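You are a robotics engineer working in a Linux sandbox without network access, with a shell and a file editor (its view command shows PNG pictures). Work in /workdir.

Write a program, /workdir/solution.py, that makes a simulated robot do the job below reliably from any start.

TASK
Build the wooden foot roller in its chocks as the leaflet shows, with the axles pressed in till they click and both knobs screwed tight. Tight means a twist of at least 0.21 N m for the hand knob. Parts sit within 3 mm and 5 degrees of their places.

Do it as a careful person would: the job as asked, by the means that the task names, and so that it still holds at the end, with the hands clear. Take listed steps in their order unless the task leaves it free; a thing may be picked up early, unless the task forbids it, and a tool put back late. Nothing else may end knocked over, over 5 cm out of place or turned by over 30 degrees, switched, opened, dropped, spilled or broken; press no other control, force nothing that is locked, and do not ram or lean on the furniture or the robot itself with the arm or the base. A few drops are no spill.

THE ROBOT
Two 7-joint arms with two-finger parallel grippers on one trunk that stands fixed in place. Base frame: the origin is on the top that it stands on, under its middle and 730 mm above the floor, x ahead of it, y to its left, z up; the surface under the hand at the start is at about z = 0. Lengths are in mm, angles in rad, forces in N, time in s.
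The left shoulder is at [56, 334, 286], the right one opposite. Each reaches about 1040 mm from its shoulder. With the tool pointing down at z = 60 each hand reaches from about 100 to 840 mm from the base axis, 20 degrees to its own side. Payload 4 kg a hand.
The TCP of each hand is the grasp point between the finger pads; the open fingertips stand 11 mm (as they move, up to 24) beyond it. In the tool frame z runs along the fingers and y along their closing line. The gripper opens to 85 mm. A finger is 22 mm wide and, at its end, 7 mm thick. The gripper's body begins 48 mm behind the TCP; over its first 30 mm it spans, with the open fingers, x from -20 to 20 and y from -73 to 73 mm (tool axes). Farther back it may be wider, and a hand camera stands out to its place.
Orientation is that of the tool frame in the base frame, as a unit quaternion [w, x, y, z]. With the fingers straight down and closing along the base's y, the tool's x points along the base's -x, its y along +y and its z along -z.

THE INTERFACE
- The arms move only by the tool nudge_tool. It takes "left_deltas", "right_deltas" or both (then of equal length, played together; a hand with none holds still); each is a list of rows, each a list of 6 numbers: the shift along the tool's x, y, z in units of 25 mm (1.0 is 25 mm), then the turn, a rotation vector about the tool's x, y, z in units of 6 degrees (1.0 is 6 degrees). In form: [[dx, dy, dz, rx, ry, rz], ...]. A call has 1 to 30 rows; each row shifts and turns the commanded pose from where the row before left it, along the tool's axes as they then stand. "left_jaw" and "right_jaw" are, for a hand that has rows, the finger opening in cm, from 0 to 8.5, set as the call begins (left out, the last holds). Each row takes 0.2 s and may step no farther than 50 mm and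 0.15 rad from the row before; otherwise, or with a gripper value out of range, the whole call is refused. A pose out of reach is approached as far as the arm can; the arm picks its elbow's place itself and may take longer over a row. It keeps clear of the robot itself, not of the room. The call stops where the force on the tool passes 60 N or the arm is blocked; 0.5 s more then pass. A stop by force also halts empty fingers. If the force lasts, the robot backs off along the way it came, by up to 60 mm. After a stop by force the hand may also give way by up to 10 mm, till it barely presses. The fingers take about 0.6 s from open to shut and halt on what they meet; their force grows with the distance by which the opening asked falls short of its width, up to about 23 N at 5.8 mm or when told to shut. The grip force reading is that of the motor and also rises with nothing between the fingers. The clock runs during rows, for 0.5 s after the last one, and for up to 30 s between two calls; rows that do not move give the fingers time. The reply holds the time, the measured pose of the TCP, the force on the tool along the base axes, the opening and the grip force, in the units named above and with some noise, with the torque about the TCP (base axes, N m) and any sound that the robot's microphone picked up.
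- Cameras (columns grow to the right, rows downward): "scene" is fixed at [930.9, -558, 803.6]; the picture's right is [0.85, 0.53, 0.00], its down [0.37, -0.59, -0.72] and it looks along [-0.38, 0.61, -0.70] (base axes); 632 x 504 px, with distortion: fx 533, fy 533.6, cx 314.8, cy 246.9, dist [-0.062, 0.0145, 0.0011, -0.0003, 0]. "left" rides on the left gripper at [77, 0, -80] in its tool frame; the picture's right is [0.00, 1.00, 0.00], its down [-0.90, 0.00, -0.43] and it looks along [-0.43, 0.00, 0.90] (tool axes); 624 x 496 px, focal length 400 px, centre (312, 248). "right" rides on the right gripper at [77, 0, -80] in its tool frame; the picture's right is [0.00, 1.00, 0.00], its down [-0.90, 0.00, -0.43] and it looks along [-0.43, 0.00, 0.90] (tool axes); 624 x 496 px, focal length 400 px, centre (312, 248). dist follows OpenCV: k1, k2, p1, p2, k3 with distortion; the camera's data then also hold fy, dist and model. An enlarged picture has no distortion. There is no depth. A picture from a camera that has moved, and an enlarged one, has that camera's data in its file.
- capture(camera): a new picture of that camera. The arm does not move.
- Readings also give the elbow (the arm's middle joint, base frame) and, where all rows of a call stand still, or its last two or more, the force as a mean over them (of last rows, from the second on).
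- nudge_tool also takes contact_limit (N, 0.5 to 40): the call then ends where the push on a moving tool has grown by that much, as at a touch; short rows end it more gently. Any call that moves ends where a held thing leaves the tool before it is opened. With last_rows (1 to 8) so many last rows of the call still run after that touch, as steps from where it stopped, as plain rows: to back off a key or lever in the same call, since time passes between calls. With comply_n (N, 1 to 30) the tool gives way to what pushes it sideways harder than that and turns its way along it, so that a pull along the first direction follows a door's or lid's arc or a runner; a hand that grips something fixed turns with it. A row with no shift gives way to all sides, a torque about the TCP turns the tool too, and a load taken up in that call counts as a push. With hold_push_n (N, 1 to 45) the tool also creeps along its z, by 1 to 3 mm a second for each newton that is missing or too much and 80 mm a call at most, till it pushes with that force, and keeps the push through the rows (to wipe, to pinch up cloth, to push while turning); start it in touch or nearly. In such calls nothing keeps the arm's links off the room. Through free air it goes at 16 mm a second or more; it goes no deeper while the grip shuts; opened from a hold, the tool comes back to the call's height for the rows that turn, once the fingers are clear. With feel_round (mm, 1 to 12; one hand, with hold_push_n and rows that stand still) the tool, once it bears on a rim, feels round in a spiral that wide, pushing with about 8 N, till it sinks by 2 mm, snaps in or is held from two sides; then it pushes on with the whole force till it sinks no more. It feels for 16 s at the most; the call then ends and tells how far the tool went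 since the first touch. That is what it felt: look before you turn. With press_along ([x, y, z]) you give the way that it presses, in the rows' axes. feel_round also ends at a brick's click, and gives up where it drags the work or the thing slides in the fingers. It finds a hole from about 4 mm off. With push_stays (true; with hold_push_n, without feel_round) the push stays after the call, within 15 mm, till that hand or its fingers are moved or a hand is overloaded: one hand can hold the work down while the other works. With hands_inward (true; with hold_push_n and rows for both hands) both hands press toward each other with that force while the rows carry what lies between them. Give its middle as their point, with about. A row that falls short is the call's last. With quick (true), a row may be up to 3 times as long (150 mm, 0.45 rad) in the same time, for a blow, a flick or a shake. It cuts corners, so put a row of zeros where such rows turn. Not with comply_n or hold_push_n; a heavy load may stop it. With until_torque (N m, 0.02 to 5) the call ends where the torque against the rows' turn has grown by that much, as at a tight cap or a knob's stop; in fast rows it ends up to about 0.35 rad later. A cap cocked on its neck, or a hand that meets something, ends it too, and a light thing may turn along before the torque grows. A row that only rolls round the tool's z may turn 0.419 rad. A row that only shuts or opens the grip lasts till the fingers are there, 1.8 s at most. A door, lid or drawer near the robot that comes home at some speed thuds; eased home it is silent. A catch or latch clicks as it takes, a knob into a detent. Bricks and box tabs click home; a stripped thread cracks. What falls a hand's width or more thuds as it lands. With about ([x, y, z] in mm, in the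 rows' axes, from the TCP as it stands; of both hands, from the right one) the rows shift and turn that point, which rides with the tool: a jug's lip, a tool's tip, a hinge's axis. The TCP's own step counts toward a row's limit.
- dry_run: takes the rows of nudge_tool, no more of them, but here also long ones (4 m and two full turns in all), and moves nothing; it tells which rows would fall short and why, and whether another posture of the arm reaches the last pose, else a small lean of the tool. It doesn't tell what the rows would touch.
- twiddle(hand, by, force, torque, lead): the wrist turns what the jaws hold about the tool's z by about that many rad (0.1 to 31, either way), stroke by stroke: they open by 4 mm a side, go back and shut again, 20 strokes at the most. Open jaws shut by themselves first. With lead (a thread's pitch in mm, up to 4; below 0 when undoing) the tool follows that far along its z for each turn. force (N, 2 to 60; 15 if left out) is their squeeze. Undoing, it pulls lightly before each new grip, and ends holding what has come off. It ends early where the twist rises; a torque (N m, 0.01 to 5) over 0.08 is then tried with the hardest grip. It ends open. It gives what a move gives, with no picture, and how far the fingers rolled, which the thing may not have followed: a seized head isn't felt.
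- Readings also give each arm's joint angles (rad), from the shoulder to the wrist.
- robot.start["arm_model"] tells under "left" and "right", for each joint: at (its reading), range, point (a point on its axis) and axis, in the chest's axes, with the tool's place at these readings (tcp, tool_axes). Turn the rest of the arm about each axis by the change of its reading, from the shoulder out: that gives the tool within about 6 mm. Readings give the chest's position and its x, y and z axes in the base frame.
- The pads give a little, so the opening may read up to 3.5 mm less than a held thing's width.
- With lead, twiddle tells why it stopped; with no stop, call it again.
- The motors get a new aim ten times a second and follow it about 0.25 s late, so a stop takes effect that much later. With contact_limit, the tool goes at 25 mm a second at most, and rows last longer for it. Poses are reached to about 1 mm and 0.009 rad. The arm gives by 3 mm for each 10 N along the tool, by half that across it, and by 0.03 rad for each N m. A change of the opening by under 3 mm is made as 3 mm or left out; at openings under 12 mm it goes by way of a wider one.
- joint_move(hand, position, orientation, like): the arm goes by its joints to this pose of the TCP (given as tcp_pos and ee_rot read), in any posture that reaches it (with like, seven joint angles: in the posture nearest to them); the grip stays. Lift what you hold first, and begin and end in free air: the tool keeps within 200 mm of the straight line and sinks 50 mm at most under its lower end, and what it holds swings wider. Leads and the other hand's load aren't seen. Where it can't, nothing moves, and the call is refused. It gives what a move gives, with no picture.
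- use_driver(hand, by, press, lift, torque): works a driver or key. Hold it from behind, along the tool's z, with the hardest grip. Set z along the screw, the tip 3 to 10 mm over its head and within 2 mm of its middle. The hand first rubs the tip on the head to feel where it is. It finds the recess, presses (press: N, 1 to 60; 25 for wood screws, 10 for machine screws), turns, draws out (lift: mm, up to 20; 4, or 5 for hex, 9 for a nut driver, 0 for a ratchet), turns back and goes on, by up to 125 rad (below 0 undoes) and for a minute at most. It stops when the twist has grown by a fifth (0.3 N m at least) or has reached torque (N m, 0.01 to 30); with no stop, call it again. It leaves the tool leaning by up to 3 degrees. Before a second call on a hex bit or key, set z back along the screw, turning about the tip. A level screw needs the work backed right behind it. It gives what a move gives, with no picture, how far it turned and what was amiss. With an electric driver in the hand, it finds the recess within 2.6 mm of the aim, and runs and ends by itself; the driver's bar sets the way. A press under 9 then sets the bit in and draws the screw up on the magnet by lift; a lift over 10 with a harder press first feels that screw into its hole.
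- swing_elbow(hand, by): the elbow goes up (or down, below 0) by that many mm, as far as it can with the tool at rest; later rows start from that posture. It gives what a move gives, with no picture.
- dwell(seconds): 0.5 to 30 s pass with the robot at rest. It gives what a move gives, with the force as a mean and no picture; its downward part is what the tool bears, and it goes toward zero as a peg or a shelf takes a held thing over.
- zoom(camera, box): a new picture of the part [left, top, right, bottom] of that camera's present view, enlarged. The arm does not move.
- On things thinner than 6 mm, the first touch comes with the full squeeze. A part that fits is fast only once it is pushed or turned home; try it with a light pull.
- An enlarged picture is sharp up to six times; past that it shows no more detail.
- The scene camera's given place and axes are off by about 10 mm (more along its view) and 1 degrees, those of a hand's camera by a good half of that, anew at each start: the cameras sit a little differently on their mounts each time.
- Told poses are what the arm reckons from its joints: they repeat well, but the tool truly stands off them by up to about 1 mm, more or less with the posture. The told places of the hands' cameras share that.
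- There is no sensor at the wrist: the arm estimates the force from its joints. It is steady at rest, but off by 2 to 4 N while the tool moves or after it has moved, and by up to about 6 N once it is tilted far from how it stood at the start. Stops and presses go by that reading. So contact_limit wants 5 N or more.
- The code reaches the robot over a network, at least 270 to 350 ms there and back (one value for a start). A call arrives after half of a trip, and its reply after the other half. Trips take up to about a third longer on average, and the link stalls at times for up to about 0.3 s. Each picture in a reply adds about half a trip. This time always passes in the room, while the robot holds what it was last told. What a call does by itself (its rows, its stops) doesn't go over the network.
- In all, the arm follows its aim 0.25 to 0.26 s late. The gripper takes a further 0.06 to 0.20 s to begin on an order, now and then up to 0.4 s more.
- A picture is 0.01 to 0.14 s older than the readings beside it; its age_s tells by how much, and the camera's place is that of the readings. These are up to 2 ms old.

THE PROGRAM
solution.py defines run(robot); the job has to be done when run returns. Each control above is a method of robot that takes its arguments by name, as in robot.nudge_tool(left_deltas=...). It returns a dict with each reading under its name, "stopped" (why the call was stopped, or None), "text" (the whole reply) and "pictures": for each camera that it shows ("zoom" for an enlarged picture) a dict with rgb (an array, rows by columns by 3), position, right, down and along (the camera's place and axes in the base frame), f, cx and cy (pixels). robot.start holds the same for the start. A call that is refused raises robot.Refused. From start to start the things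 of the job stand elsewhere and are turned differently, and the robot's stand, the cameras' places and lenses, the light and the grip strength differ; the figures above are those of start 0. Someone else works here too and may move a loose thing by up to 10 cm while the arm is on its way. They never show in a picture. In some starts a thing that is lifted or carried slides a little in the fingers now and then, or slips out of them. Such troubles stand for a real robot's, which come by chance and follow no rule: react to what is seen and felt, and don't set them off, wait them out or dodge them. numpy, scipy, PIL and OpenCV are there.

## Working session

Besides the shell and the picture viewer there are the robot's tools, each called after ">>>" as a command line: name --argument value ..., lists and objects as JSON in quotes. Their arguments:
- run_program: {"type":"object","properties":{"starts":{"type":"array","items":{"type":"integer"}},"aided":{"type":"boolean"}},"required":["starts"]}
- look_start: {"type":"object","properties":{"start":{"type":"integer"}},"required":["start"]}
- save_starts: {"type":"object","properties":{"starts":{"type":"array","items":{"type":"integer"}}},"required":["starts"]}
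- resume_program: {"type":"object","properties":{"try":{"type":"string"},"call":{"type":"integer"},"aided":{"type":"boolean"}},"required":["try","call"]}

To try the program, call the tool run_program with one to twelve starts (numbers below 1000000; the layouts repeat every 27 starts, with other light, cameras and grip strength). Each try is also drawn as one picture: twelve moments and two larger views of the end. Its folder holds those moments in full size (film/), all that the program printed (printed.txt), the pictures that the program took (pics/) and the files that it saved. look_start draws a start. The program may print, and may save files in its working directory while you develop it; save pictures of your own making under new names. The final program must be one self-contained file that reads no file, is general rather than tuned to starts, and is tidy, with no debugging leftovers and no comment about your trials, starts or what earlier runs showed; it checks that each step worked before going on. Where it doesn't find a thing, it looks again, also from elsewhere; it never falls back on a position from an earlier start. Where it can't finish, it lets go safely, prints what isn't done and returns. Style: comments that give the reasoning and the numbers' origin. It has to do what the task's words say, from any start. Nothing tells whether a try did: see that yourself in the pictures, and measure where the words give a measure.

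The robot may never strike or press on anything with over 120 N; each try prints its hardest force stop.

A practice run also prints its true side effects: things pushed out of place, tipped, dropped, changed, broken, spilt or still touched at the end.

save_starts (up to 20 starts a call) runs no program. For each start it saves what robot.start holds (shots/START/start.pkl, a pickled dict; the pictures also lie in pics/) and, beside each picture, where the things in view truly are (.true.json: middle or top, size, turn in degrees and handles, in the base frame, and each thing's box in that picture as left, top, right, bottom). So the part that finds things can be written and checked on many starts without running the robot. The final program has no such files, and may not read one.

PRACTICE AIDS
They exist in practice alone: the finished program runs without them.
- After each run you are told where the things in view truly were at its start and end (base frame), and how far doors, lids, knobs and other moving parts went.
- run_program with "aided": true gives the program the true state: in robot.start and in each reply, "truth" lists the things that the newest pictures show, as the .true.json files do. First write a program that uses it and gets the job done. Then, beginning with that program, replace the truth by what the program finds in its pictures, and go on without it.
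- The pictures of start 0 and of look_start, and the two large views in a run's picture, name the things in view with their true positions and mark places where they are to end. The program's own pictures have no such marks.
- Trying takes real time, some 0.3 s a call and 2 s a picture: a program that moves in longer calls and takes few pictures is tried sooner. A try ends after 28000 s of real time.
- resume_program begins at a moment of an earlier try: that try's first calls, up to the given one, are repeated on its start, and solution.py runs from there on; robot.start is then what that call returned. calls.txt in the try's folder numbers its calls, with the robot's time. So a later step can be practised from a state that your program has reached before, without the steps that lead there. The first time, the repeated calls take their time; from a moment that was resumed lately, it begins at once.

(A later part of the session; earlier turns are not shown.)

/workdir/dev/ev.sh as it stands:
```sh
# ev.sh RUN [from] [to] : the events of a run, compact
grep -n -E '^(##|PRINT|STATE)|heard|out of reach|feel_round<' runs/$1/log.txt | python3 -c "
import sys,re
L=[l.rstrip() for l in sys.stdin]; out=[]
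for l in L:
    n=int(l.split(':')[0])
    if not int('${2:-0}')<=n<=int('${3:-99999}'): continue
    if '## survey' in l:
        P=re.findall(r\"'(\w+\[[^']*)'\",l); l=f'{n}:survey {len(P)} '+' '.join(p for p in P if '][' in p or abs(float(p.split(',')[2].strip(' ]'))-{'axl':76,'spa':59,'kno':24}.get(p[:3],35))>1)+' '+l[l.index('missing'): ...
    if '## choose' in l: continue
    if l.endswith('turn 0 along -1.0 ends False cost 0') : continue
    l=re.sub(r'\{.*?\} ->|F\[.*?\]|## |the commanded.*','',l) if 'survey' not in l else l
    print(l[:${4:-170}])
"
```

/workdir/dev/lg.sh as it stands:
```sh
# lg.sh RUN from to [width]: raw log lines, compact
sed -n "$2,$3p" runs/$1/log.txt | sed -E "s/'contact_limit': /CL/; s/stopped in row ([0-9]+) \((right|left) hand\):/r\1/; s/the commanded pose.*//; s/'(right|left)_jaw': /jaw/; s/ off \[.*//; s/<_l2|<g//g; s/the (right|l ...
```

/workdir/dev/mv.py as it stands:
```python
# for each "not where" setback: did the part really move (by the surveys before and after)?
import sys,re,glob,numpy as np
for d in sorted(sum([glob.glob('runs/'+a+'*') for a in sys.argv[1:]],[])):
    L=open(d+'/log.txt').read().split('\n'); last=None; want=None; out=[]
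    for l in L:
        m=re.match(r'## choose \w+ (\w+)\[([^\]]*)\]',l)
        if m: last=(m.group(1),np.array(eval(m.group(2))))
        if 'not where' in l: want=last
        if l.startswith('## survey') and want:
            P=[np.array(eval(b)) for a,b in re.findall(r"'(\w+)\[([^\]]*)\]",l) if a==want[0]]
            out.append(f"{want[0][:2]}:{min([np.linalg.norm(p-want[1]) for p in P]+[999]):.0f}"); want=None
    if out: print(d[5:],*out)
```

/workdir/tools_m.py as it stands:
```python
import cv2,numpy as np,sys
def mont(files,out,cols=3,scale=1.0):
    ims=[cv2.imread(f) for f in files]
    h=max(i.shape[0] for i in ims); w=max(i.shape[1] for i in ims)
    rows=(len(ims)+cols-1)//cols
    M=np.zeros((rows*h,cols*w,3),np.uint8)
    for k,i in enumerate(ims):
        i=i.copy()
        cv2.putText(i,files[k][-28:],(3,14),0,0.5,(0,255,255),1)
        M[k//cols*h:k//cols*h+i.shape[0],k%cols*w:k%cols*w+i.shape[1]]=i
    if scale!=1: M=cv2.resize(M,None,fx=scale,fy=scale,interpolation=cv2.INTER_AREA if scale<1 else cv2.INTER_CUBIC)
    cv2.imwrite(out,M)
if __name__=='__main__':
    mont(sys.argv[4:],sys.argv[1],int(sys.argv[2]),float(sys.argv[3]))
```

>>> run_program --starts '[46,66,67,68,69,70,71,72]' --aided true

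```text
start 46: the program ran to its end; ended at 1291 s after 489 calls; force stops 0; side effects: none; picture: runs/024_start46/film.png
truly, at the start (base frame, mm): ribbed roller middle [608.0, -22.0, 35.0], turned 80.0 degrees; studded roller middle [605.0, 317.0, 35.0], turned 156.0 degrees; waisted roller middle [545.0, 182.0, 35.0], turned -168.0 degrees; studded roller middle [680.0, -216.0, 35.0], turned -90.0 degrees; ribbed roller middle [446.0, 234.0, 35.0], turned -21.0 degrees; studded roller middle [627.0, -387.0, 35.0], turned -173.0 degrees; ribbed roller middle [678.0, -318.0, 35.0], turned 75.0 degrees; waisted roller middle [334.0, -380.0, 15.0], turned 84.0 degrees; ribbed roller middle [618.0, 240.0, 35.0], turned 99.0 degrees; studded roller middle [553.0, 265.0, 35.0], turned 90.0 degrees; spacer middle [633.0, -145.0, 59.0], turned 90.0 degrees; spacer middle [633.0, 95.0, 59.0], turned 90.0 degrees; side rail with holes middle [423.0, -25.0, 20.0], turned 90.0 degrees; axle middle [438.0, -415.0, 76.0], turned 90.0 degrees; axle middle [438.0, -370.0, 76.0], turned 90.0 degrees; axle middle [438.0, -325.0, 76.0], turned 90.0 degrees
truly, at the end (base frame, mm): ribbed roller middle [534.0, 56.0, 51.0], turned 121.0 degrees; studded roller middle [533.0, 15.0, 51.0], turned 165.0 degrees; waisted roller middle [533.0, -25.0, 51.0], turned -123.0 degrees; studded roller middle [533.0, -105.0, 97.0], turned -90.0 degrees; ribbed roller middle [533.0, -65.0, 97.0], turned -20.0 degrees; studded roller middle [533.0, -65.0, 51.0], turned -166.0 degrees; ribbed roller middle [533.0, -105.0, 51.0], turned 79.0 degrees; waisted roller middle [533.0, -25.0, 97.0], turned 92.0 degrees; ribbed roller middle [533.0, 15.0, 97.0], turned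 98.0 degrees; studded roller middle [534.0, 55.0, 97.0], turned 70.0 degrees; spacer middle [533.0, -148.0, 75.0], turned 90.0 degrees; spacer middle [533.0, 96.0, 75.0], turned 90.0 degrees; side rail with holes middle [533.0, -25.0, 130.0], turned 89.0 degrees; hand knob middle [533.0, -147.0, 150.0], turned -126.0 degrees; hand knob middle [534.0, 97.0, 150.0], turned -150.0 degrees; small yellow t-shirt middle [243.0, -429.0, 28.0], its own corners (two of the hem, then the upper outer ends) [[306.0, -447.0, 2.0], [277.0, -360.0, 2.0], [247.0, -333.0, 1.0], [287.0, -511.0, 1.0]], the middle of its top edge [143.0, -408.0, 2.0], 20% lying open
The foot roller is built.

start 66: the program ran to its end; ended at 1493 s after 588 calls; force stops 0; side effects: none; picture: runs/024_start66/film.png
truly, at the start (base frame, mm): ribbed roller middle [680.0, -169.0, 35.0], turned -88.0 degrees; studded roller middle [611.0, 263.0, 35.0], turned -8.0 degrees; waisted roller middle [447.0, 188.0, 35.0], turned 73.0 degrees; studded roller middle [382.0, -407.0, 35.0], turned 58.0 degrees; ribbed roller middle [553.0, 285.0, 35.0], turned 90.0 degrees; studded roller middle [609.0, -427.0, 35.0], turned 159.0 degrees; ribbed roller middle [644.0, -341.0, 35.0], turned 7.0 degrees; waisted roller middle [495.0, -392.0, 35.0], turned 14.0 degrees; ribbed roller middle [591.0, 205.0, 35.0], turned 68.0 degrees; studded roller middle [485.0, 311.0, 35.0], turned -80.0 degrees; spacer middle [633.0, -195.0, 59.0], turned 90.0 degrees; spacer middle [633.0, 45.0, 59.0], turned 90.0 degrees; side rail with holes middle [423.0, -75.0, 20.0], turned 90.0 degrees; axle middle [438.0, -465.0, 76.0], turned 90.0 degrees; axle middle [438.0, -420.0, 76.0], turned 90.0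 degrees; axle middle [438.0, -375.0, 76.0], turned 90.0 degrees
truly, at the end (base frame, mm): ribbed roller middle [534.0, -115.0, 97.0], turned 171.0 degrees; studded roller middle [534.0, 5.0, 97.0], turned -9.0 degrees; waisted roller middle [534.0, -75.0, 97.0], turned 74.0 degrees; studded roller middle [534.0, -155.0, 97.0], turned 149.0 degrees; ribbed roller middle [534.0, 6.0, 51.0], turned 18.0 degrees; studded roller middle [534.0, -115.0, 51.0], turned 165.0 degrees; ribbed roller middle [533.0, -154.0, 51.0], turned 14.0 degrees; waisted roller middle [534.0, -75.0, 51.0], turned 93.0 degrees; ribbed roller middle [534.0, -35.0, 97.0], turned 68.0 degrees; studded roller middle [534.0, -35.0, 51.0], turned -95.0 degrees; spacer middle [532.0, -197.0, 75.0], turned 113.0 degrees; spacer middle [533.0, 48.0, 75.0], turned 94.0 degrees; side rail with holes middle [533.0, -75.0, 130.0], turned 90.0 degrees; hand knob middle [534.0, 47.0, 150.0], turned 12.0 degrees; hand knob middle [533.0, -197.0, 150.0], turned 121.0 degrees; small yellow t-shirt middle [243.0, -479.0, 28.0], its own corners (two of the hem, then the upper outer ends) [[306.0, -497.0, 2.0], [277.0, -410.0, 2.0], [247.0, -383.0, 1.0], [287.0, -561.0, 1.0]], the middle of its top edge [143.0, -458.0, 2.0], 20% lying open
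Setback: the fingers shut to 0 mm where 32 were expected.
Setback: a part slipped out of the right hand.
The foot roller is built.

start 67: the program ran to its end; ended at 1261 s after 452 calls; force stops 0; side effects: none; picture: runs/024_start67/film.png
truly, at the start (base frame, mm): ribbed roller middle [631.0, -311.0, 35.0], turned 53.0 degrees; studded roller middle [498.0, 413.0, 35.0], turned 157.0 degrees; waisted roller middle [604.0, 309.0, 35.0], turned 40.0 degrees; studded roller middle [555.0, -300.0, 35.0], turned 23.0 degrees; ribbed roller middle [546.0, 264.0, 35.0], turned -134.0 degrees; studded roller middle [505.0, -186.0, 35.0], turned 93.0 degrees; ribbed roller middle [592.0, -119.0, 35.0], turned 10.0 degrees; waisted roller middle [682.0, -95.0, 35.0], turned -68.0 degrees; ribbed roller middle [609.0, 240.0, 35.0], turned -170.0 degrees; studded roller middle [553.0, 315.0, 35.0], turned 90.0 degrees; spacer middle [633.0, -95.0, 59.0], turned 90.0 degrees; spacer middle [633.0, 145.0, 59.0], turned 90.0 degrees; side rail with holes middle [423.0, 25.0, 20.0], turned 90.0 degrees; axle middle [438.0, -365.0, 76.0], turned 90.0 degrees; axle middle [438.0, -320.0, 76.0], turned 90.0 degrees; axle middle [438.0, -275.0, 76.0], turned 90.0 degrees
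truly, at the end (base frame, mm): ribbed roller middle [533.0, -56.0, 51.0], turned 11.0 degrees; studded roller middle [533.0, 64.0, 51.0], turned 98.0 degrees; waisted roller middle [533.0, 24.0, 97.0], turned 41.0 degrees; studded roller middle [533.0, -15.0, 51.0], turned 14.0 degrees; ribbed roller middle [533.0, 64.0, 97.0], turned -134.0 degrees; studded roller middle [533.0, -55.0, 97.0], turned 92.0 degrees; ribbed roller middle [533.0, -15.0, 97.0], turned -90.0 degrees; waisted roller middle [533.0, 24.0, 51.0], turned 3.0 degrees; ribbed roller middle [534.0, 105.0, 51.0], turned 170.0 degrees; studded roller middle [533.0, 104.0, 97.0], turned 29.0 degrees; spacer middle [532.0, -98.0, 75.0], turned 90.0 degrees; spacer middle [534.0, 146.0, 75.0], turned 90.0 degrees; side rail with holes middle [533.0, 25.0, 130.0], turned 89.0 degrees; hand knob middle [533.0, 147.0, 150.0], turned -65.0 degrees; hand knob middle [533.0, -97.0, 150.0], turned 79.0 degrees; small yellow t-shirt middle [243.0, -379.0, 28.0], its own corners (two of the hem, then the upper outer ends) [[306.0, -397.0, 2.0], [277.0, -310.0, 2.0], [247.0, -283.0, 1.0], [287.0, -461.0, 1.0]], the middle of its top edge [143.0, -358.0, 2.0], 20% lying open
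Setback: the fingers shut to 0 mm where 32 were expected.
The foot roller is built.

start 68: the program ran to its end; ended at 1230 s after 455 calls; force stops 0; side effects: none; picture: runs/024_start68/film.png
truly, at the start (base frame, mm): ribbed roller middle [607.0, 33.0, 35.0], turned 24.0 degrees; studded roller middle [504.0, 323.0, 35.0], turned -155.0 degrees; waisted roller middle [553.0, 245.0, 35.0], turned 90.0 degrees; studded roller middle [487.0, -155.0, 35.0], turned 69.0 degrees; ribbed roller middle [500.0, 256.0, 35.0], turned -9.0 degrees; studded roller middle [665.0, 64.0, 35.0], turned 70.0 degrees; ribbed roller middle [381.0, -323.0, 35.0], turned 104.0 degrees; waisted roller middle [681.0, -111.0, 35.0], turned -60.0 degrees; ribbed roller middle [628.0, 245.0, 35.0], turned 90.0 degrees; studded roller middle [530.0, 408.0, 35.0], turned -56.0 degrees; spacer middle [633.0, -95.0, 59.0], turned 90.0 degrees; spacer middle [633.0, 145.0, 59.0], turned 90.0 degrees; side rail with holes middle [408.0, 50.0, 20.0], turned 85.0 degrees; axle middle [438.0, -365.0, 76.0], turned 90.0 degrees; axle middle [438.0, -320.0, 76.0], turned 90.0 degrees; axle middle [438.0, -275.0, 76.0], turned 90.0 degrees
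truly, at the end (base frame, mm): ribbed roller middle [533.0, 105.0, 51.0], turned 75.0 degrees; studded roller middle [533.0, 105.0, 97.0], turned -155.0 degrees; waisted roller middle [533.0, 24.0, 97.0], turned 0.0 degrees; studded roller middle [533.0, -16.0, 51.0], turned 109.0 degrees; ribbed roller middle [532.0, -15.0, 97.0], turned 11.0 degrees; studded roller middle [533.0, -55.0, 97.0], turned 70.0 degrees; ribbed roller middle [533.0, -56.0, 51.0], turned -155.0 degrees; waisted roller middle [533.0, 25.0, 51.0], turned -117.0 degrees; ribbed roller middle [533.0, 64.0, 97.0], turned 129.0 degrees; studded roller middle [533.0, 65.0, 51.0], turned -50.0 degrees; spacer middle [532.0, -97.0, 75.0], turned 90.0 degrees; spacer middle [533.0, 147.0, 75.0], turned 90.0 degrees; side rail with holes middle [533.0, 25.0, 130.0], turned 90.0 degrees; hand knob middle [533.0, -97.0, 150.0], turned 161.0 degrees; hand knob middle [533.0, 147.0, 150.0], turned -141.0 degrees; small yellow t-shirt middle [243.0, -379.0, 28.0], its own corners (two of the hem, then the upper outer ends) [[306.0, -397.0, 2.0], [277.0, -310.0, 2.0], [247.0, -283.0, 1.0], [287.0, -461.0, 1.0]], the middle of its top edge [143.0, -358.0, 2.0], 20% lying open
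Setback: the fingers shut to 0 mm where 32 were expected.
The foot roller is built.

start 69: the program ran to its end; ended at 1977 s after 1060 calls; force stops 0; side effects: fr axle3 on the floor; picture: runs/024_start69/film.png
truly, at the start (base frame, mm): ribbed roller middle [655.0, -143.0, 35.0], turned -54.0 degrees; studded roller middle [605.0, 346.0, 35.0], turned -16.0 degrees; waisted roller middle [453.0, 256.0, 35.0], turned -55.0 degrees; studded roller middle [402.0, -207.0, 35.0], turned 174.0 degrees; ribbed roller middle [581.0, 219.0, 35.0], turned -164.0 degrees; studded roller middle [619.0, -53.0, 35.0], turned 14.0 degrees; ribbed roller middle [503.0, -298.0, 35.0], turned 174.0 degrees; waisted roller middle [662.0, -243.0, 35.0], turned -174.0 degrees; ribbed roller middle [545.0, 351.0, 35.0], turned -9.0 degrees; studded roller middle [571.0, 286.0, 35.0], turned 140.0 degrees; spacer middle [633.0, -95.0, 59.0], turned 90.0 degrees; spacer middle [633.0, 145.0, 59.0], turned 90.0 degrees; side rail with holes middle [423.0, 25.0, 20.0], turned 90.0 degrees; axle middle [438.0, -365.0, 76.0], turned 90.0 degrees; axle middle [438.0, -320.0, 76.0], turned 90.0 degrees; axle middle [438.0, -275.0, 76.0], turned 90.0 degrees
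truly, at the end (base frame, mm): ribbed roller middle [655.0, -143.0, 35.0], turned -54.0 degrees; studded roller middle [605.0, 346.0, 35.0], turned -16.0 degrees; waisted roller middle [453.0, 256.0, 35.0], turned -55.0 degrees; studded roller middle [402.0, -207.0, 35.0], turned 174.0 degrees; ribbed roller middle [581.0, 219.0, 35.0], turned -164.0 degrees; studded roller middle [619.0, -53.0, 35.0], turned 14.0 degrees; ribbed roller middle [503.0, -298.0, 35.0], turned 174.0 degrees; waisted roller middle [662.0, -243.0, 35.0], turned -174.0 degrees; ribbed roller middle [545.0, 351.0, 35.0], turned -9.0 degrees; studded roller middle [571.0, 286.0, 35.0], turned 140.0 degrees; spacer middle [633.0, -95.0, 59.0], turned 90.0 degrees; spacer middle [643.0, 208.0, 21.0], turned -172.0 degrees; side rail with holes middle [423.0, 25.0, 20.0], turned 90.0 degrees; axle middle [533.0, -55.0, 76.0], turned 90.0 degrees; axle middle [534.0, -15.0, 76.0], turned 90.0 degrees; axle middle [534.0, 25.0, 76.0], turned 90.0 degrees
Setback: an axle has toppled in the fingers.
Setback: an axle has toppled in the fingers.
Setback: the fingers shut to 0 mm where 8 were expected.
Setback: the fingers shut to 0 mm where 8 were expected.
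Setback: the fingers shut to 0 mm where 8 were expected.
Setback: the fingers shut to 0 mm where 8 were expected.
Setback: the fingers shut to 0 mm where 8 were expected.
Setback: the fingers shut to 0 mm where 8 were expected.
Setback: parts are missing: 1 axle.
Setback: parts are missing: 1 axle.
Not finished, as fifteen tries in a row have fitted nothing. Not done: axles, lower rollers, upper rollers, spacers, top rail, knobs.

start 70: the program ran to its end; ended at 1156 s after 416 calls; force stops 0; side effects: none; picture: runs/024_start70/film.png
truly, at the start (base frame, mm): ribbed roller middle [655.0, -13.0, 35.0], turned 179.0 degrees; studded roller middle [488.0, 246.0, 35.0], turned -64.0 degrees; waisted roller middle [498.0, 187.0, 35.0], turned 4.0 degrees; studded roller middle [570.0, -250.0, 35.0], turned 175.0 degrees; ribbed roller middle [626.0, 254.0, 35.0], turned 44.0 degrees; studded roller middle [617.0, -63.0, 35.0], turned 94.0 degrees; ribbed roller middle [375.0, -319.0, 35.0], turned -15.0 degrees; waisted roller middle [687.0, -163.0, 35.0], turned -156.0 degrees; ribbed roller middle [586.0, 183.0, 35.0], turned 15.0 degrees; studded roller middle [498.0, 135.0, 35.0], turned 143.0 degrees; spacer middle [633.0, -195.0, 59.0], turned 90.0 degrees; spacer middle [633.0, 45.0, 59.0], turned 90.0 degrees; side rail with holes middle [423.0, -75.0, 20.0], turned 90.0 degrees; axle middle [438.0, -465.0, 76.0], turned 90.0 degrees; axle middle [438.0, -420.0, 76.0], turned 90.0 degrees; axle middle [438.0, -375.0, 76.0], turned 90.0 degrees
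truly, at the end (base frame, mm): ribbed roller middle [534.0, 5.0, 51.0], turned -167.0 degrees; studded roller middle [534.0, 4.0, 97.0], turned -62.0 degrees; waisted roller middle [533.0, -75.0, 97.0], turned 4.0 degrees; studded roller middle [533.0, -115.0, 51.0], turned -160.0 degrees; ribbed roller middle [533.0, -35.0, 97.0], turned 45.0 degrees; studded roller middle [533.0, -35.0, 51.0], turned 119.0 degrees; ribbed roller middle [533.0, -155.0, 51.0], turned 54.0 degrees; waisted roller middle [533.0, -75.0, 51.0], turned -129.0 degrees; ribbed roller middle [533.0, -115.0, 97.0], turned 49.0 degrees; studded roller middle [533.0, -156.0, 97.0], turned 172.0 degrees; spacer middle [533.0, -198.0, 75.0], turned 90.0 degrees; spacer middle [533.0, 46.0, 75.0], turned 90.0 degrees; side rail with holes middle [534.0, -76.0, 130.0], turned 90.0 degrees; hand knob middle [533.0, -197.0, 150.0], turned -16.0 degrees; hand knob middle [533.0, 47.0, 150.0], turned -136.0 degrees; small yellow t-shirt middle [243.0, -479.0, 28.0], its own corners (two of the hem, then the upper outer ends) [[306.0, -497.0, 2.0], [277.0, -410.0, 2.0], [247.0, -383.0, 1.0], [287.0, -561.0, 1.0]], the middle of its top edge [143.0, -458.0, 2.0], 20% lying open
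The foot roller is built.

start 71: the program ran to its end; ended at 1387 s after 537 calls; force stops 0; side effects: none; picture: runs/024_start71/film.png
truly, at the start (base frame, mm): ribbed roller middle [624.0, -20.0, 35.0], turned -13.0 degrees; studded roller middle [628.0, 215.0, 35.0], turned 90.0 degrees; waisted roller middle [551.0, 266.0, 35.0], turned 140.0 degrees; studded roller middle [635.0, -320.0, 35.0], turned 170.0 degrees; ribbed roller middle [631.0, 268.0, 35.0], turned -123.0 degrees; studded roller middle [688.0, -258.0, 35.0], turned -176.0 degrees; ribbed roller middle [378.0, -325.0, 35.0], turned 47.0 degrees; waisted roller middle [505.0, -372.0, 35.0], turned -128.0 degrees; ribbed roller middle [589.0, 141.0, 35.0], turned -82.0 degrees; studded roller middle [499.0, 209.0, 35.0], turned -63.0 degrees; spacer middle [633.0, -195.0, 59.0], turned 90.0 degrees; spacer middle [633.0, 45.0, 59.0], turned 90.0 degrees; side rail with holes middle [423.0, -75.0, 20.0], turned 90.0 degrees; axle middle [438.0, -465.0, 76.0], turned 90.0 degrees; axle middle [438.0, -420.0, 76.0], turned 90.0 degrees; axle middle [438.0, -375.0, 76.0], turned 90.0 degrees
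truly, at the end (base frame, mm): ribbed roller middle [534.0, 5.0, 51.0], turned -12.0 degrees; studded roller middle [534.0, 5.0, 97.0], turned 90.0 degrees; waisted roller middle [533.0, -76.0, 97.0], turned 162.0 degrees; studded roller middle [533.0, -155.0, 97.0], turned 104.0 degrees; ribbed roller middle [533.0, -115.0, 97.0], turned -124.0 degrees; studded roller middle [533.0, -115.0, 51.0], turned -173.0 degrees; ribbed roller middle [533.0, -156.0, 51.0], turned 106.0 degrees; waisted roller middle [533.0, -76.0, 51.0], turned -124.0 degrees; ribbed roller middle [533.0, -35.0, 97.0], turned -83.0 degrees; studded roller middle [533.0, -35.0, 51.0], turned -56.0 degrees; spacer middle [532.0, -197.0, 75.0], turned 90.0 degrees; spacer middle [534.0, 46.0, 75.0], turned 90.0 degrees; side rail with holes middle [532.0, -75.0, 130.0], turned 90.0 degrees; hand knob middle [533.0, 47.0, 150.0], turned -37.0 degrees; hand knob middle [533.0, -197.0, 150.0], turned -38.0 degrees; small yellow t-shirt middle [243.0, -479.0, 28.0], its own corners (two of the hem, then the upper outer ends) [[306.0, -497.0, 2.0], [277.0, -410.0, 2.0], [247.0, -383.0, 1.0], [287.0, -561.0, 1.0]], the middle of its top edge [143.0, -458.0, 2.0], 20% lying open
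Setback: the fingers shut to 8 mm where 31 were expected.
The foot roller is built.

start 72: the program ran to its end; ended at 1318 s after 493 calls; force stops 0; side effects: none; picture: runs/024_start72/film.png
truly, at the start (base frame, mm): ribbed roller middle [621.0, 15.0, 35.0], turned -118.0 degrees; studded roller middle [628.0, 315.0, 35.0], turned 90.0 degrees; waisted roller middle [491.0, 351.0, 35.0], turned -114.0 degrees; studded roller middle [508.0, -274.0, 35.0], turned 176.0 degrees; ribbed roller middle [498.0, 411.0, 35.0], turned -134.0 degrees; studded roller middle [637.0, 92.0, 35.0], turned 108.0 degrees; ribbed roller middle [689.0, 14.0, 35.0], turned 46.0 degrees; waisted roller middle [579.0, -158.0, 35.0], turned 58.0 degrees; ribbed roller middle [635.0, 218.0, 35.0], turned -24.0 degrees; studded roller middle [556.0, 263.0, 35.0], turned -46.0 degrees; spacer middle [633.0, -95.0, 59.0], turned 90.0 degrees; spacer middle [633.0, 145.0, 59.0], turned 90.0 degrees; side rail with holes middle [423.0, 25.0, 20.0], turned 90.0 degrees; axle middle [438.0, -365.0, 76.0], turned 90.0 degrees; axle middle [438.0, -320.0, 76.0], turned 90.0 degrees; axle middle [438.0, -275.0, 76.0], turned 90.0 degrees
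truly, at the end (base frame, mm): ribbed roller middle [533.0, -55.0, 51.0], turned -83.0 degrees; studded roller middle [534.0, 65.0, 51.0], turned 90.0 degrees; waisted roller middle [534.0, 25.0, 97.0], turned -156.0 degrees; studded roller middle [533.0, -16.0, 51.0], turned 172.0 degrees; ribbed roller middle [534.0, 104.0, 51.0], turned -164.0 degrees; studded roller middle [533.0, -56.0, 97.0], turned 107.0 degrees; ribbed roller middle [533.0, -16.0, 97.0], turned 47.0 degrees; waisted roller middle [534.0, 24.0, 51.0], turned -140.0 degrees; ribbed roller middle [534.0, 64.0, 97.0], turned -15.0 degrees; studded roller middle [534.0, 105.0, 97.0], turned -46.0 degrees; spacer middle [533.0, -98.0, 75.0], turned 90.0 degrees; spacer middle [534.0, 147.0, 75.0], turned 90.0 degrees; side rail with holes middle [533.0, 24.0, 130.0], turned 90.0 degrees; hand knob middle [533.0, -97.0, 150.0], turned 21.0 degrees; hand knob middle [534.0, 147.0, 150.0], turned 161.0 degrees; small yellow t-shirt middle [243.0, -379.0, 28.0], its own corners (two of the hem, then the upper outer ends) [[306.0, -397.0, 2.0], [277.0, -310.0, 2.0], [247.0, -283.0, 1.0], [287.0, -461.0, 1.0]], the middle of its top edge [143.0, -358.0, 2.0], 20% lying open
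Setback: the fingers shut to 0 mm where 32 were expected.
The foot roller is built.
```

```bash
cd /workdir; python3 dev/mv.py 024; for d in runs/024*; do echo "$d $(grep '## taps' $d/log.txt | awk '{k=$3; n=0; for(i=4;i<=NF;i++){if($i ~ /^\[/)break; n++}; if(n>1) printf "%s:%d ", substr(k,1,2), n}') | $(grep '## twist' $d/log.txt | cut -c10-13 | xargs) | $(grep '## is_down' $d/log.txt | cut -c12- | xargs)"; done
```

```text
runs/024_start46 kn:3  | 0.43 0.41 | True 137.5 True 161.4 True 161.4
runs/024_start66 ax:2  | 0.46 0.42 | True 137.1 True 161.1 True 161.0
runs/024_start67 sp:2 kn:2  | 0.48 0.45 | True 138.0 True 160.8 True 160.8
runs/024_start68 ax:3 ax:3  | 0.43 0.42 | True 134.8 True 158.7 True 158.8
runs/024_start69 ax:2 ax:26 ax:27  |  | 
runs/024_start70 ax:4  | 0.72 0.57 | True 137.4 True 161.1 True 161.2
runs/024_start71 kn:3  | 0.31 0.40 | True 137.0 True 161.1 True 161.1
runs/024_start72 ax:3 kn:3  | 0.43 0.40 | True 136.7 True 161.6 True 161.5
```

```bash
cd /workdir && bash dev/ev.sh 024_start69 0 99999 210 | head -48; for r in 68 71 46; do grep '## taps' runs/024_start$r/log.txt | cut -c9- | tr '\n' ';' | sed 's/ribbed\|studded\|waisted/r/g'; echo; done
```

```text
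51:survey 19  missing {}
57:sight axle[438.1, -366.5, 76.0]
64:take True right yaw -90 tilt 0 turn 0 along -1.0 ends False cost 26 load [ 0.5 -0.  14.5]
69:taps axle 0 [0.2 0.5]
73:116.9 r rise<press_axle<fit   -> [534.3, -55.2, 89.1] y-89.6  gap 8.1 ['heard: snap']
81:sight axle[438.3, -321.6, 76.0]
88:take True right yaw -90 tilt 0 turn 0 along -1.0 ends False cost 26 load [ 0.1 -0.  14.1]
95:153.2 r touches<t3<tap_home   [533.9, -15.7, 89.9] y-89.5  gap 8.1 ['heard: snap', 'stopped in row 7 (right hand): TOUCH']
96:taps axle 10 -1 [ 0.3 -0.2]
105:sight axle[438.2, -276.6, 76.0]
112:take True right yaw -90 tilt 0 turn 0 along -1.0 ends False cost 26 load [-0.8  0.  14.4]
117:taps axle 0 [-0.3  0.7]
120:187.7 r rise<press_axle<fit   -> [534.1, 26.7, 90.5] y-89.7  gap 8.1 ['heard: snap']
128:sight axle[438.1, -228.7, 76.0]
135:take True right yaw -240 tilt 0 turn 0 along -1.0 ends False cost 39 load [ 2.4 -0.  15. ]
215:taps axle 10 11 10 10 10 10 10 10 10 10 10 10 9 9 9 9 9 8 8 8 7 7 6 6 6 5 [-0.9  5.4]
222:PRINT Setback: an axle has toppled in the fingers.
231:put_down axle[624.0, 46.1, 57.3]
297:survey 16 axle[649.2, 104.0, 16.0][0.26, 0.97, 0.0] spacer[643.4, 209.0, 22.0][-0.1, 0.99, 0.0] missing {}
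302:sight axle[437.6, -185.3, 76.0]
309:take True right yaw -130 tilt 0 turn 0 along -1.0 ends False cost 26 load [-0.6  0.  15.1]
314:taps axle 0 [0.7 0.2]
317:502.1 r rise<press_axle<fit   -> [533.8, 65.6, 91.4] y-89.6  gap 8.1 ['heard: snap']
326:sight axle[649.1, 104.5, 16.0][0.24, 0.97, 0.0]
335:take True left yaw 76 tilt 0 turn 0 along -50 ends False cost 25 load [-50.5  -0.   21.3]
429:taps axle 10 10 10 10 9 10 10 9 10 9 9 9 9 9 9 8 8 8 8 8 8 7 7 6 6 6 5 [1.9 5.1]
439:PRINT Setback: an axle has toppled in the fingers.
450:put_down axle[624.0, 46.1, 57.3]
516:survey 15 axle[645.5, -13.0, 16.0][-0.38, 0.92, 0.0] spacer[643.7, 208.0, 22.0][-0.1, 0.99, 0.0] missing {}
521:sight axle[644.6, -12.2, 16.0][0.36, -0.93, -0.0]
522:take False right yaw 111 tilt 0 turn 0 along 20 ends False cost 1 load None
528:sight axle[644.7, -11.6, 16.0][0.36, -0.93, -0.0]
536:PRINT Setback: the fingers shut to 0 mm where 8 were expected.
604:survey 15 axle[655.5, -9.1, 16.0][-0.38, 0.92, 0.0] spacer[643.6, 207.9, 22.0][-0.1, 0.99, 0.0] missing {}
609:sight axle[654.3, -8.7, 16.0][0.38, -0.92, -0.0]
610:take False right yaw -248 tilt 0 turn 0 along 20 ends False cost 26 load None
616:sight axle[655.0, -8.0, 16.0][0.36, -0.93, -0.0]
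624:PRINT Setback: the fingers shut to 0 mm where 8 were expected.
692:survey 15 axle[655.3, 16.3, 16.0][-0.38, 0.92, 0.0] spacer[643.2, 209.0, 22.0][-0.1, 0.99, 0.0] missing {}
697:sight axle[664.3, -4.7, 16.0][0.36, -0.93, -0.0]
698:take False right yaw 111 tilt 0 turn 0 along -10 ends False cost 1 load None
704:sight axle[663.3, -4.7, 16.0][0.38, -0.92, -0.0]
712:PRINT Setback: the fingers shut to 0 mm where 8 were expected.
780:survey 15 axle[676.8, -22.5, 16.0][-0.38, 0.92, 0.0] spacer[642.5, 210.3, 22.0][-0.1, 0.99, 0.0] missing {}
785:sight axle[668.6, -2.1, 16.0][0.38, -0.92, -0.0]
786:take False right yaw -248 tilt 0 turn 0 along 30 ends False cost 1 load None
792:sight axle[669.4, -1.6, 16.0][0.38, -0.92, -0.0]
800:PRINT Setback: the fingers shut to 0 mm where 8 were expected.
axle 10 11 0 [ 0. -1.];axle 1 [-0.5  0. ];axle 10 11 -1 [-0.5 -1. ];axle 0 [0.2 0. ];axle 0 [ 0.3 -0.2];r 29~ [-0.4 -0.4];r 29~ [0. 0.];r 31~ [0.2 0.2];r 28~ [-0. -0.];r 30~ [ 0.5 -0.5];r -1 [0.5 0.6];r 0 [ 0.3 -0.6];r -1 [0.1 0.2];r 0 [-0.6 -0.3];r -0 [ 0.5 -0.2];spacer -0 [0.  0.2];spacer 0 [ 0.4 -0.2];rail 0 [ 0.1 -0.4];knob 0 [ 0.5 -0. ];knob -0 [-0.3 -0.5];
axle 0 [ 0.3 -0.3];axle 0 [0. 0.];axle 0 [-0.5 -0.8];axle 0 [ 0.5 -0. ];axle -1 [0.1 0.2];r 29~ [ 0.6 -0.1];r 28~ [0.2 0.4];r 31~ [0.1 0.1];r 29~ [0.5 0.3];r 32~ [0.  0.4];r -0 [0.6 0.2];r -1 [-0.1  0.1];r -5 [0.1 0.7];r 0 [0.1 0. ];r -0 [ 0.6 -0. ];spacer -0 [ 0.2 -0.2];spacer -0 [0.4 0.2];rail -0 [0.1 0.2];knob 8 8 0 [0.4 1.3];knob 0 [0.1 0. ];
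axle -1 [-0.5 -0.2];axle 0 [ 0.1 -0.2];axle 0 [-0.2  0.3];axle 0 [-0.1  0.1];axle -1 [ 0.3 -0.1];r 32~ [ 0.4 -0.3];r 29~ [0.  0.2];r 29~ [-0.1  0.1];r 29~ [-0.  0.];r 30~ [0.3 0.3];r 0 [ 0.4 -0.1];r -0 [-0.5  0.5];r -0 [ 0.2 -0.6];r -0 [0.6 0. ];r -0 [-0.   0.3];spacer 0 [ 0.2 -0.5];spacer -0 [ 0.2 -0.6];rail -0 [0.1 0.1];knob -0 [0.2 0.4];knob 7 8 -0 [-0.4  0.8];
```

```bash
cd /workdir && bash dev/lg.sh 024_start69 123 146 150; bash dev/lg.sh 024_start69 213 231 150; bash dev/lg.sh 024_start69 528 536 150; a=$(sed -n 127p runs/024_start69/log.txt | awk '{print $2}'); b=$(sed -n 134p runs/024_start69/log.txt | awk '{print $2}'); c=$(sed -n 527p runs/024_start69/log.txt | awk '{print $2}'); python3 tools_m.py tmp/o.png 3 .8 runs/024_start69/$a.png runs/024_start69/$b.png runs/024_start69/$c.png
```

```text
## choose right axle[437.5, -231.6, 76.0] cost 9 yaw -240.0 Slot(kind='axle', place=40.0, bottom=16.0)
192.3 r rise<travel<take   -> [532.8, 26.0, 205.2] y-89.7 F[-0.6, -0.6, -3.1] gap 23.6 
197.4 r travel<take  {jaw2.4} -> [437.0, -231.5, 205.0] y119.7 F[1.4, -0.6, -0.7] gap 23.6 
198.7 r travel<take   -> [436.1, -231.5, 200.3] y119.8 F[0.8, -0.1, -1.4] gap 23.6 
   PIC v029 sight
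## sight axle[438.1, -228.7, 76.0]
200.4 r descend<take   -> [437.7, -228.7, 200.6] y119.8 F[0.3, 0.3, -1.5] gap 23.6 
205.7 r touches<descend<take  {CL7.0} -> [437.0, -228.5, 90.8] y119.7 F[0.0, -2.6, -1.3] gap 23.6 
207.3 r set_jaw<close_on<take  {jaw0.0} -> [437.0, -228.5, 91.0] y119.8 F[0.0, -1.9, -1.4] gap 8.1 
208.9 r rise<take   -> [437.2, -228.4, 115.7] y119.8 F[0.1, 0.7, -2.2] gap 8.1 
210.8 r rise<take   -> [437.8, -228.6, 259.4] y119.9 F[1.1, -1.6, -2.9] gap 8.1 
   PIC v030 take
## take True right yaw -240 tilt 0 turn 0 along -1.0 ends False cost 39 load [ 2.4 -0.  15. ]
216.5 r travel<lower<press_axle   -> [533.8, 63.1, 258.3] y-90.1 F[-0.5, -1.1, -0.8] gap 8.1 
218.3 r travel<lower<press_axle   -> [533.5, 62.1, 134.0] y-89.7 F[-0.4, -1.0, -0.9] gap 8.1 
219.4 r tap_home<_t2<lower   -> [533.3, 62.3, 134.1] y-89.7 F[-0.4, -1.0, -0.9] gap 8.1 
222.1 r touches<t3<tap_home  {CL7.0} -> [533.7, 63.0, 102.4] y-89.7 F[1.2, -1.1, -0.4] gap 8.1 ['r10 TOUCH']
223.2 r rise<tap_home<_t2   -> [533.1, 62.4, 116.9] y-89.7 F[0.2, -1.9, -2.2] gap 8.1 
224.2 r tap_home<_t2<lower   -> [533.1, 62.7, 117.2] y-89.7 F[-0.1, -2.0, -2.2] gap 8.1 
226.2 r touches<t3<tap_home  {CL7.0} -> [533.1, 63.8, 102.6] y-89.7 F[-0.3, -0.5, -0.9] gap 8.1 ['r6 TOUCH']
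227.2 r rise<tap_home<_t2   -> [532.8, 63.0, 117.0] y-89.7 F[-0.1, -0.3, -0.9] gap 8.1 
228.3 r tap_home<_t2<lower   -> [533.4, 60.6, 117.3] y-89.7 F[0.6, 0.2, -0.1] gap 8.1 
230.3 r touches<t3<tap_home  {CL7.0} -> [533.1, 60.4, 102.5] y-89.7 F[1.1, -1.0, -0.2] gap 8.1 ['r6 TOUCH']
231.4 r rise<tap_home<_t2   -> [532.9, 59.8, 116.8] y-89.7 F[0.7, -1.4, -2.4] gap 8.1 
324.6 r tap_home<_t2<lower   -> [531.2, 67.6, 117.3] y-89.2 F[0.4, -1.0, -1.0] gap 8.1 
326.9 r touches<t3<tap_home  {CL7.0} -> [532.4, 67.6, 96.9] y-89.2 F[-0.5, -0.2, -1.8] gap 8.1 ['r7 TOUCH']
## taps axle 10 11 10 10 10 10 10 10 10 10 10 10 9 9 9 9 9 8 8 8 7 7 6 6 6 5 [-0.9  5.4]
327.9 r press_axle<fit<advance   -> [531.6, 66.3, 97.0] y-89.2 F[-0.6, 0.0, -1.8] gap 8.1 
329.0 r rise<press_axle<fit   -> [531.8, 66.8, 96.8] y-89.4 F[-1.9, -0.8, 2.8] gap 8.1 
330.1 r rise<press_axle<fit   -> [531.9, 69.5, 95.5] y-89.2 F[-0.9, 0.8, 6.7] gap 8.1 
331.1 r rise<press_axle<fit   -> [531.9, 71.7, 94.2] y-89.2 F[-0.3, 2.7, 10.5] gap 8.1 
332.1 r rise<press_axle<fit   -> [531.7, 74.6, 91.9] y-89.0 F[-1.7, 4.3, 13.2] gap 8.1 
333.2 r rise<press_axle<fit   -> [531.9, 70.5, 80.5] y-89.0 F[-0.3, 0.8, 2.9] gap 8.1 
PRINT Setback: an axle has toppled in the fingers.
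334.4 l riseo_home<let_go   -> [378.7, 539.5, 398.9] y90.2 F[-2.1, 2.8, -1.6] gap 85.2 
335.9 l go_home<let_go joint_move  -> [381.0, 540.8, 399.3] y90.2 F[-1.6, 0.6, -1.8] gap 85.2 
338.4 r rise<travel<put_down   -> [531.7, 66.9, 238.7] y-89.2 F[-0.5, -1.1, -1.5] gap 8.1 
340.6 r travel<put_down   -> [627.8, 35.2, 239.1] y-70.1 F[0.0, -2.1, -2.1] gap 8.1 
342.5 r travel<put_down   -> [627.9, 34.1, 96.3] y-70.0 F[0.2, -2.4, -0.6] gap 8.1 
344.9 r touches<put_down  {CL7.0} -> [627.8, 34.8, 73.9] y-70.0 F[-0.2, -2.7, 0.3] gap 8.1 ['r8 TOUCH']
346.8 r set_jaw<release<put_down  {jaw2.4} -> [627.8, 34.7, 73.9] y-70.0 F[0.1, -2.5, -0.9] gap 23.9 
348.4 r rise<put_down   -> [627.9, 33.9, 124.4] y-70.0 F[-1.3, -0.8, 0.1] gap 23.9 
## put_down axle[624.0, 46.1, 57.3]
## sight axle[644.7, -11.6, 16.0][0.36, -0.93, -0.0]
866.6 r rise<travel<take   -> [622.0, 35.1, 205.8] y111.4 F[0.7, 0.9, -2.3] gap 85.2 
868.4 r travel<take  {jaw2.0} -> [627.0, 34.8, 205.3] y111.0 F[-0.1, 1.4, -0.1] gap 20.1 
869.6 r travel<take   -> [626.4, 34.6, 180.5] y111.4 F[0.9, -0.1, -0.6] gap 20.1 
870.7 r descend<take   -> [627.1, 35.0, 180.2] y111.4 F[0.0, 0.0, 0.0] gap 20.1 
877.4 r touches<descend<take  {CL7.0} -> [626.7, 34.4, 37.8] y111.4 F[0.9, 0.8, -0.7] gap 20.1 
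879.4 r set_jaw<close_on<take  {jaw0.0} -> [627.8, 35.3, 41.6] y111.3 F[0.3, 1.7, 3.1] gap 0.0 
881.9 r set_jaw<close_on<take  {jaw2.4} -> [627.7, 35.3, 41.6] y111.3 F[0.0, 1.1, -1.6] gap 23.9 
PRINT Setback: the fingers shut to 0 mm where 8 were expected.
```

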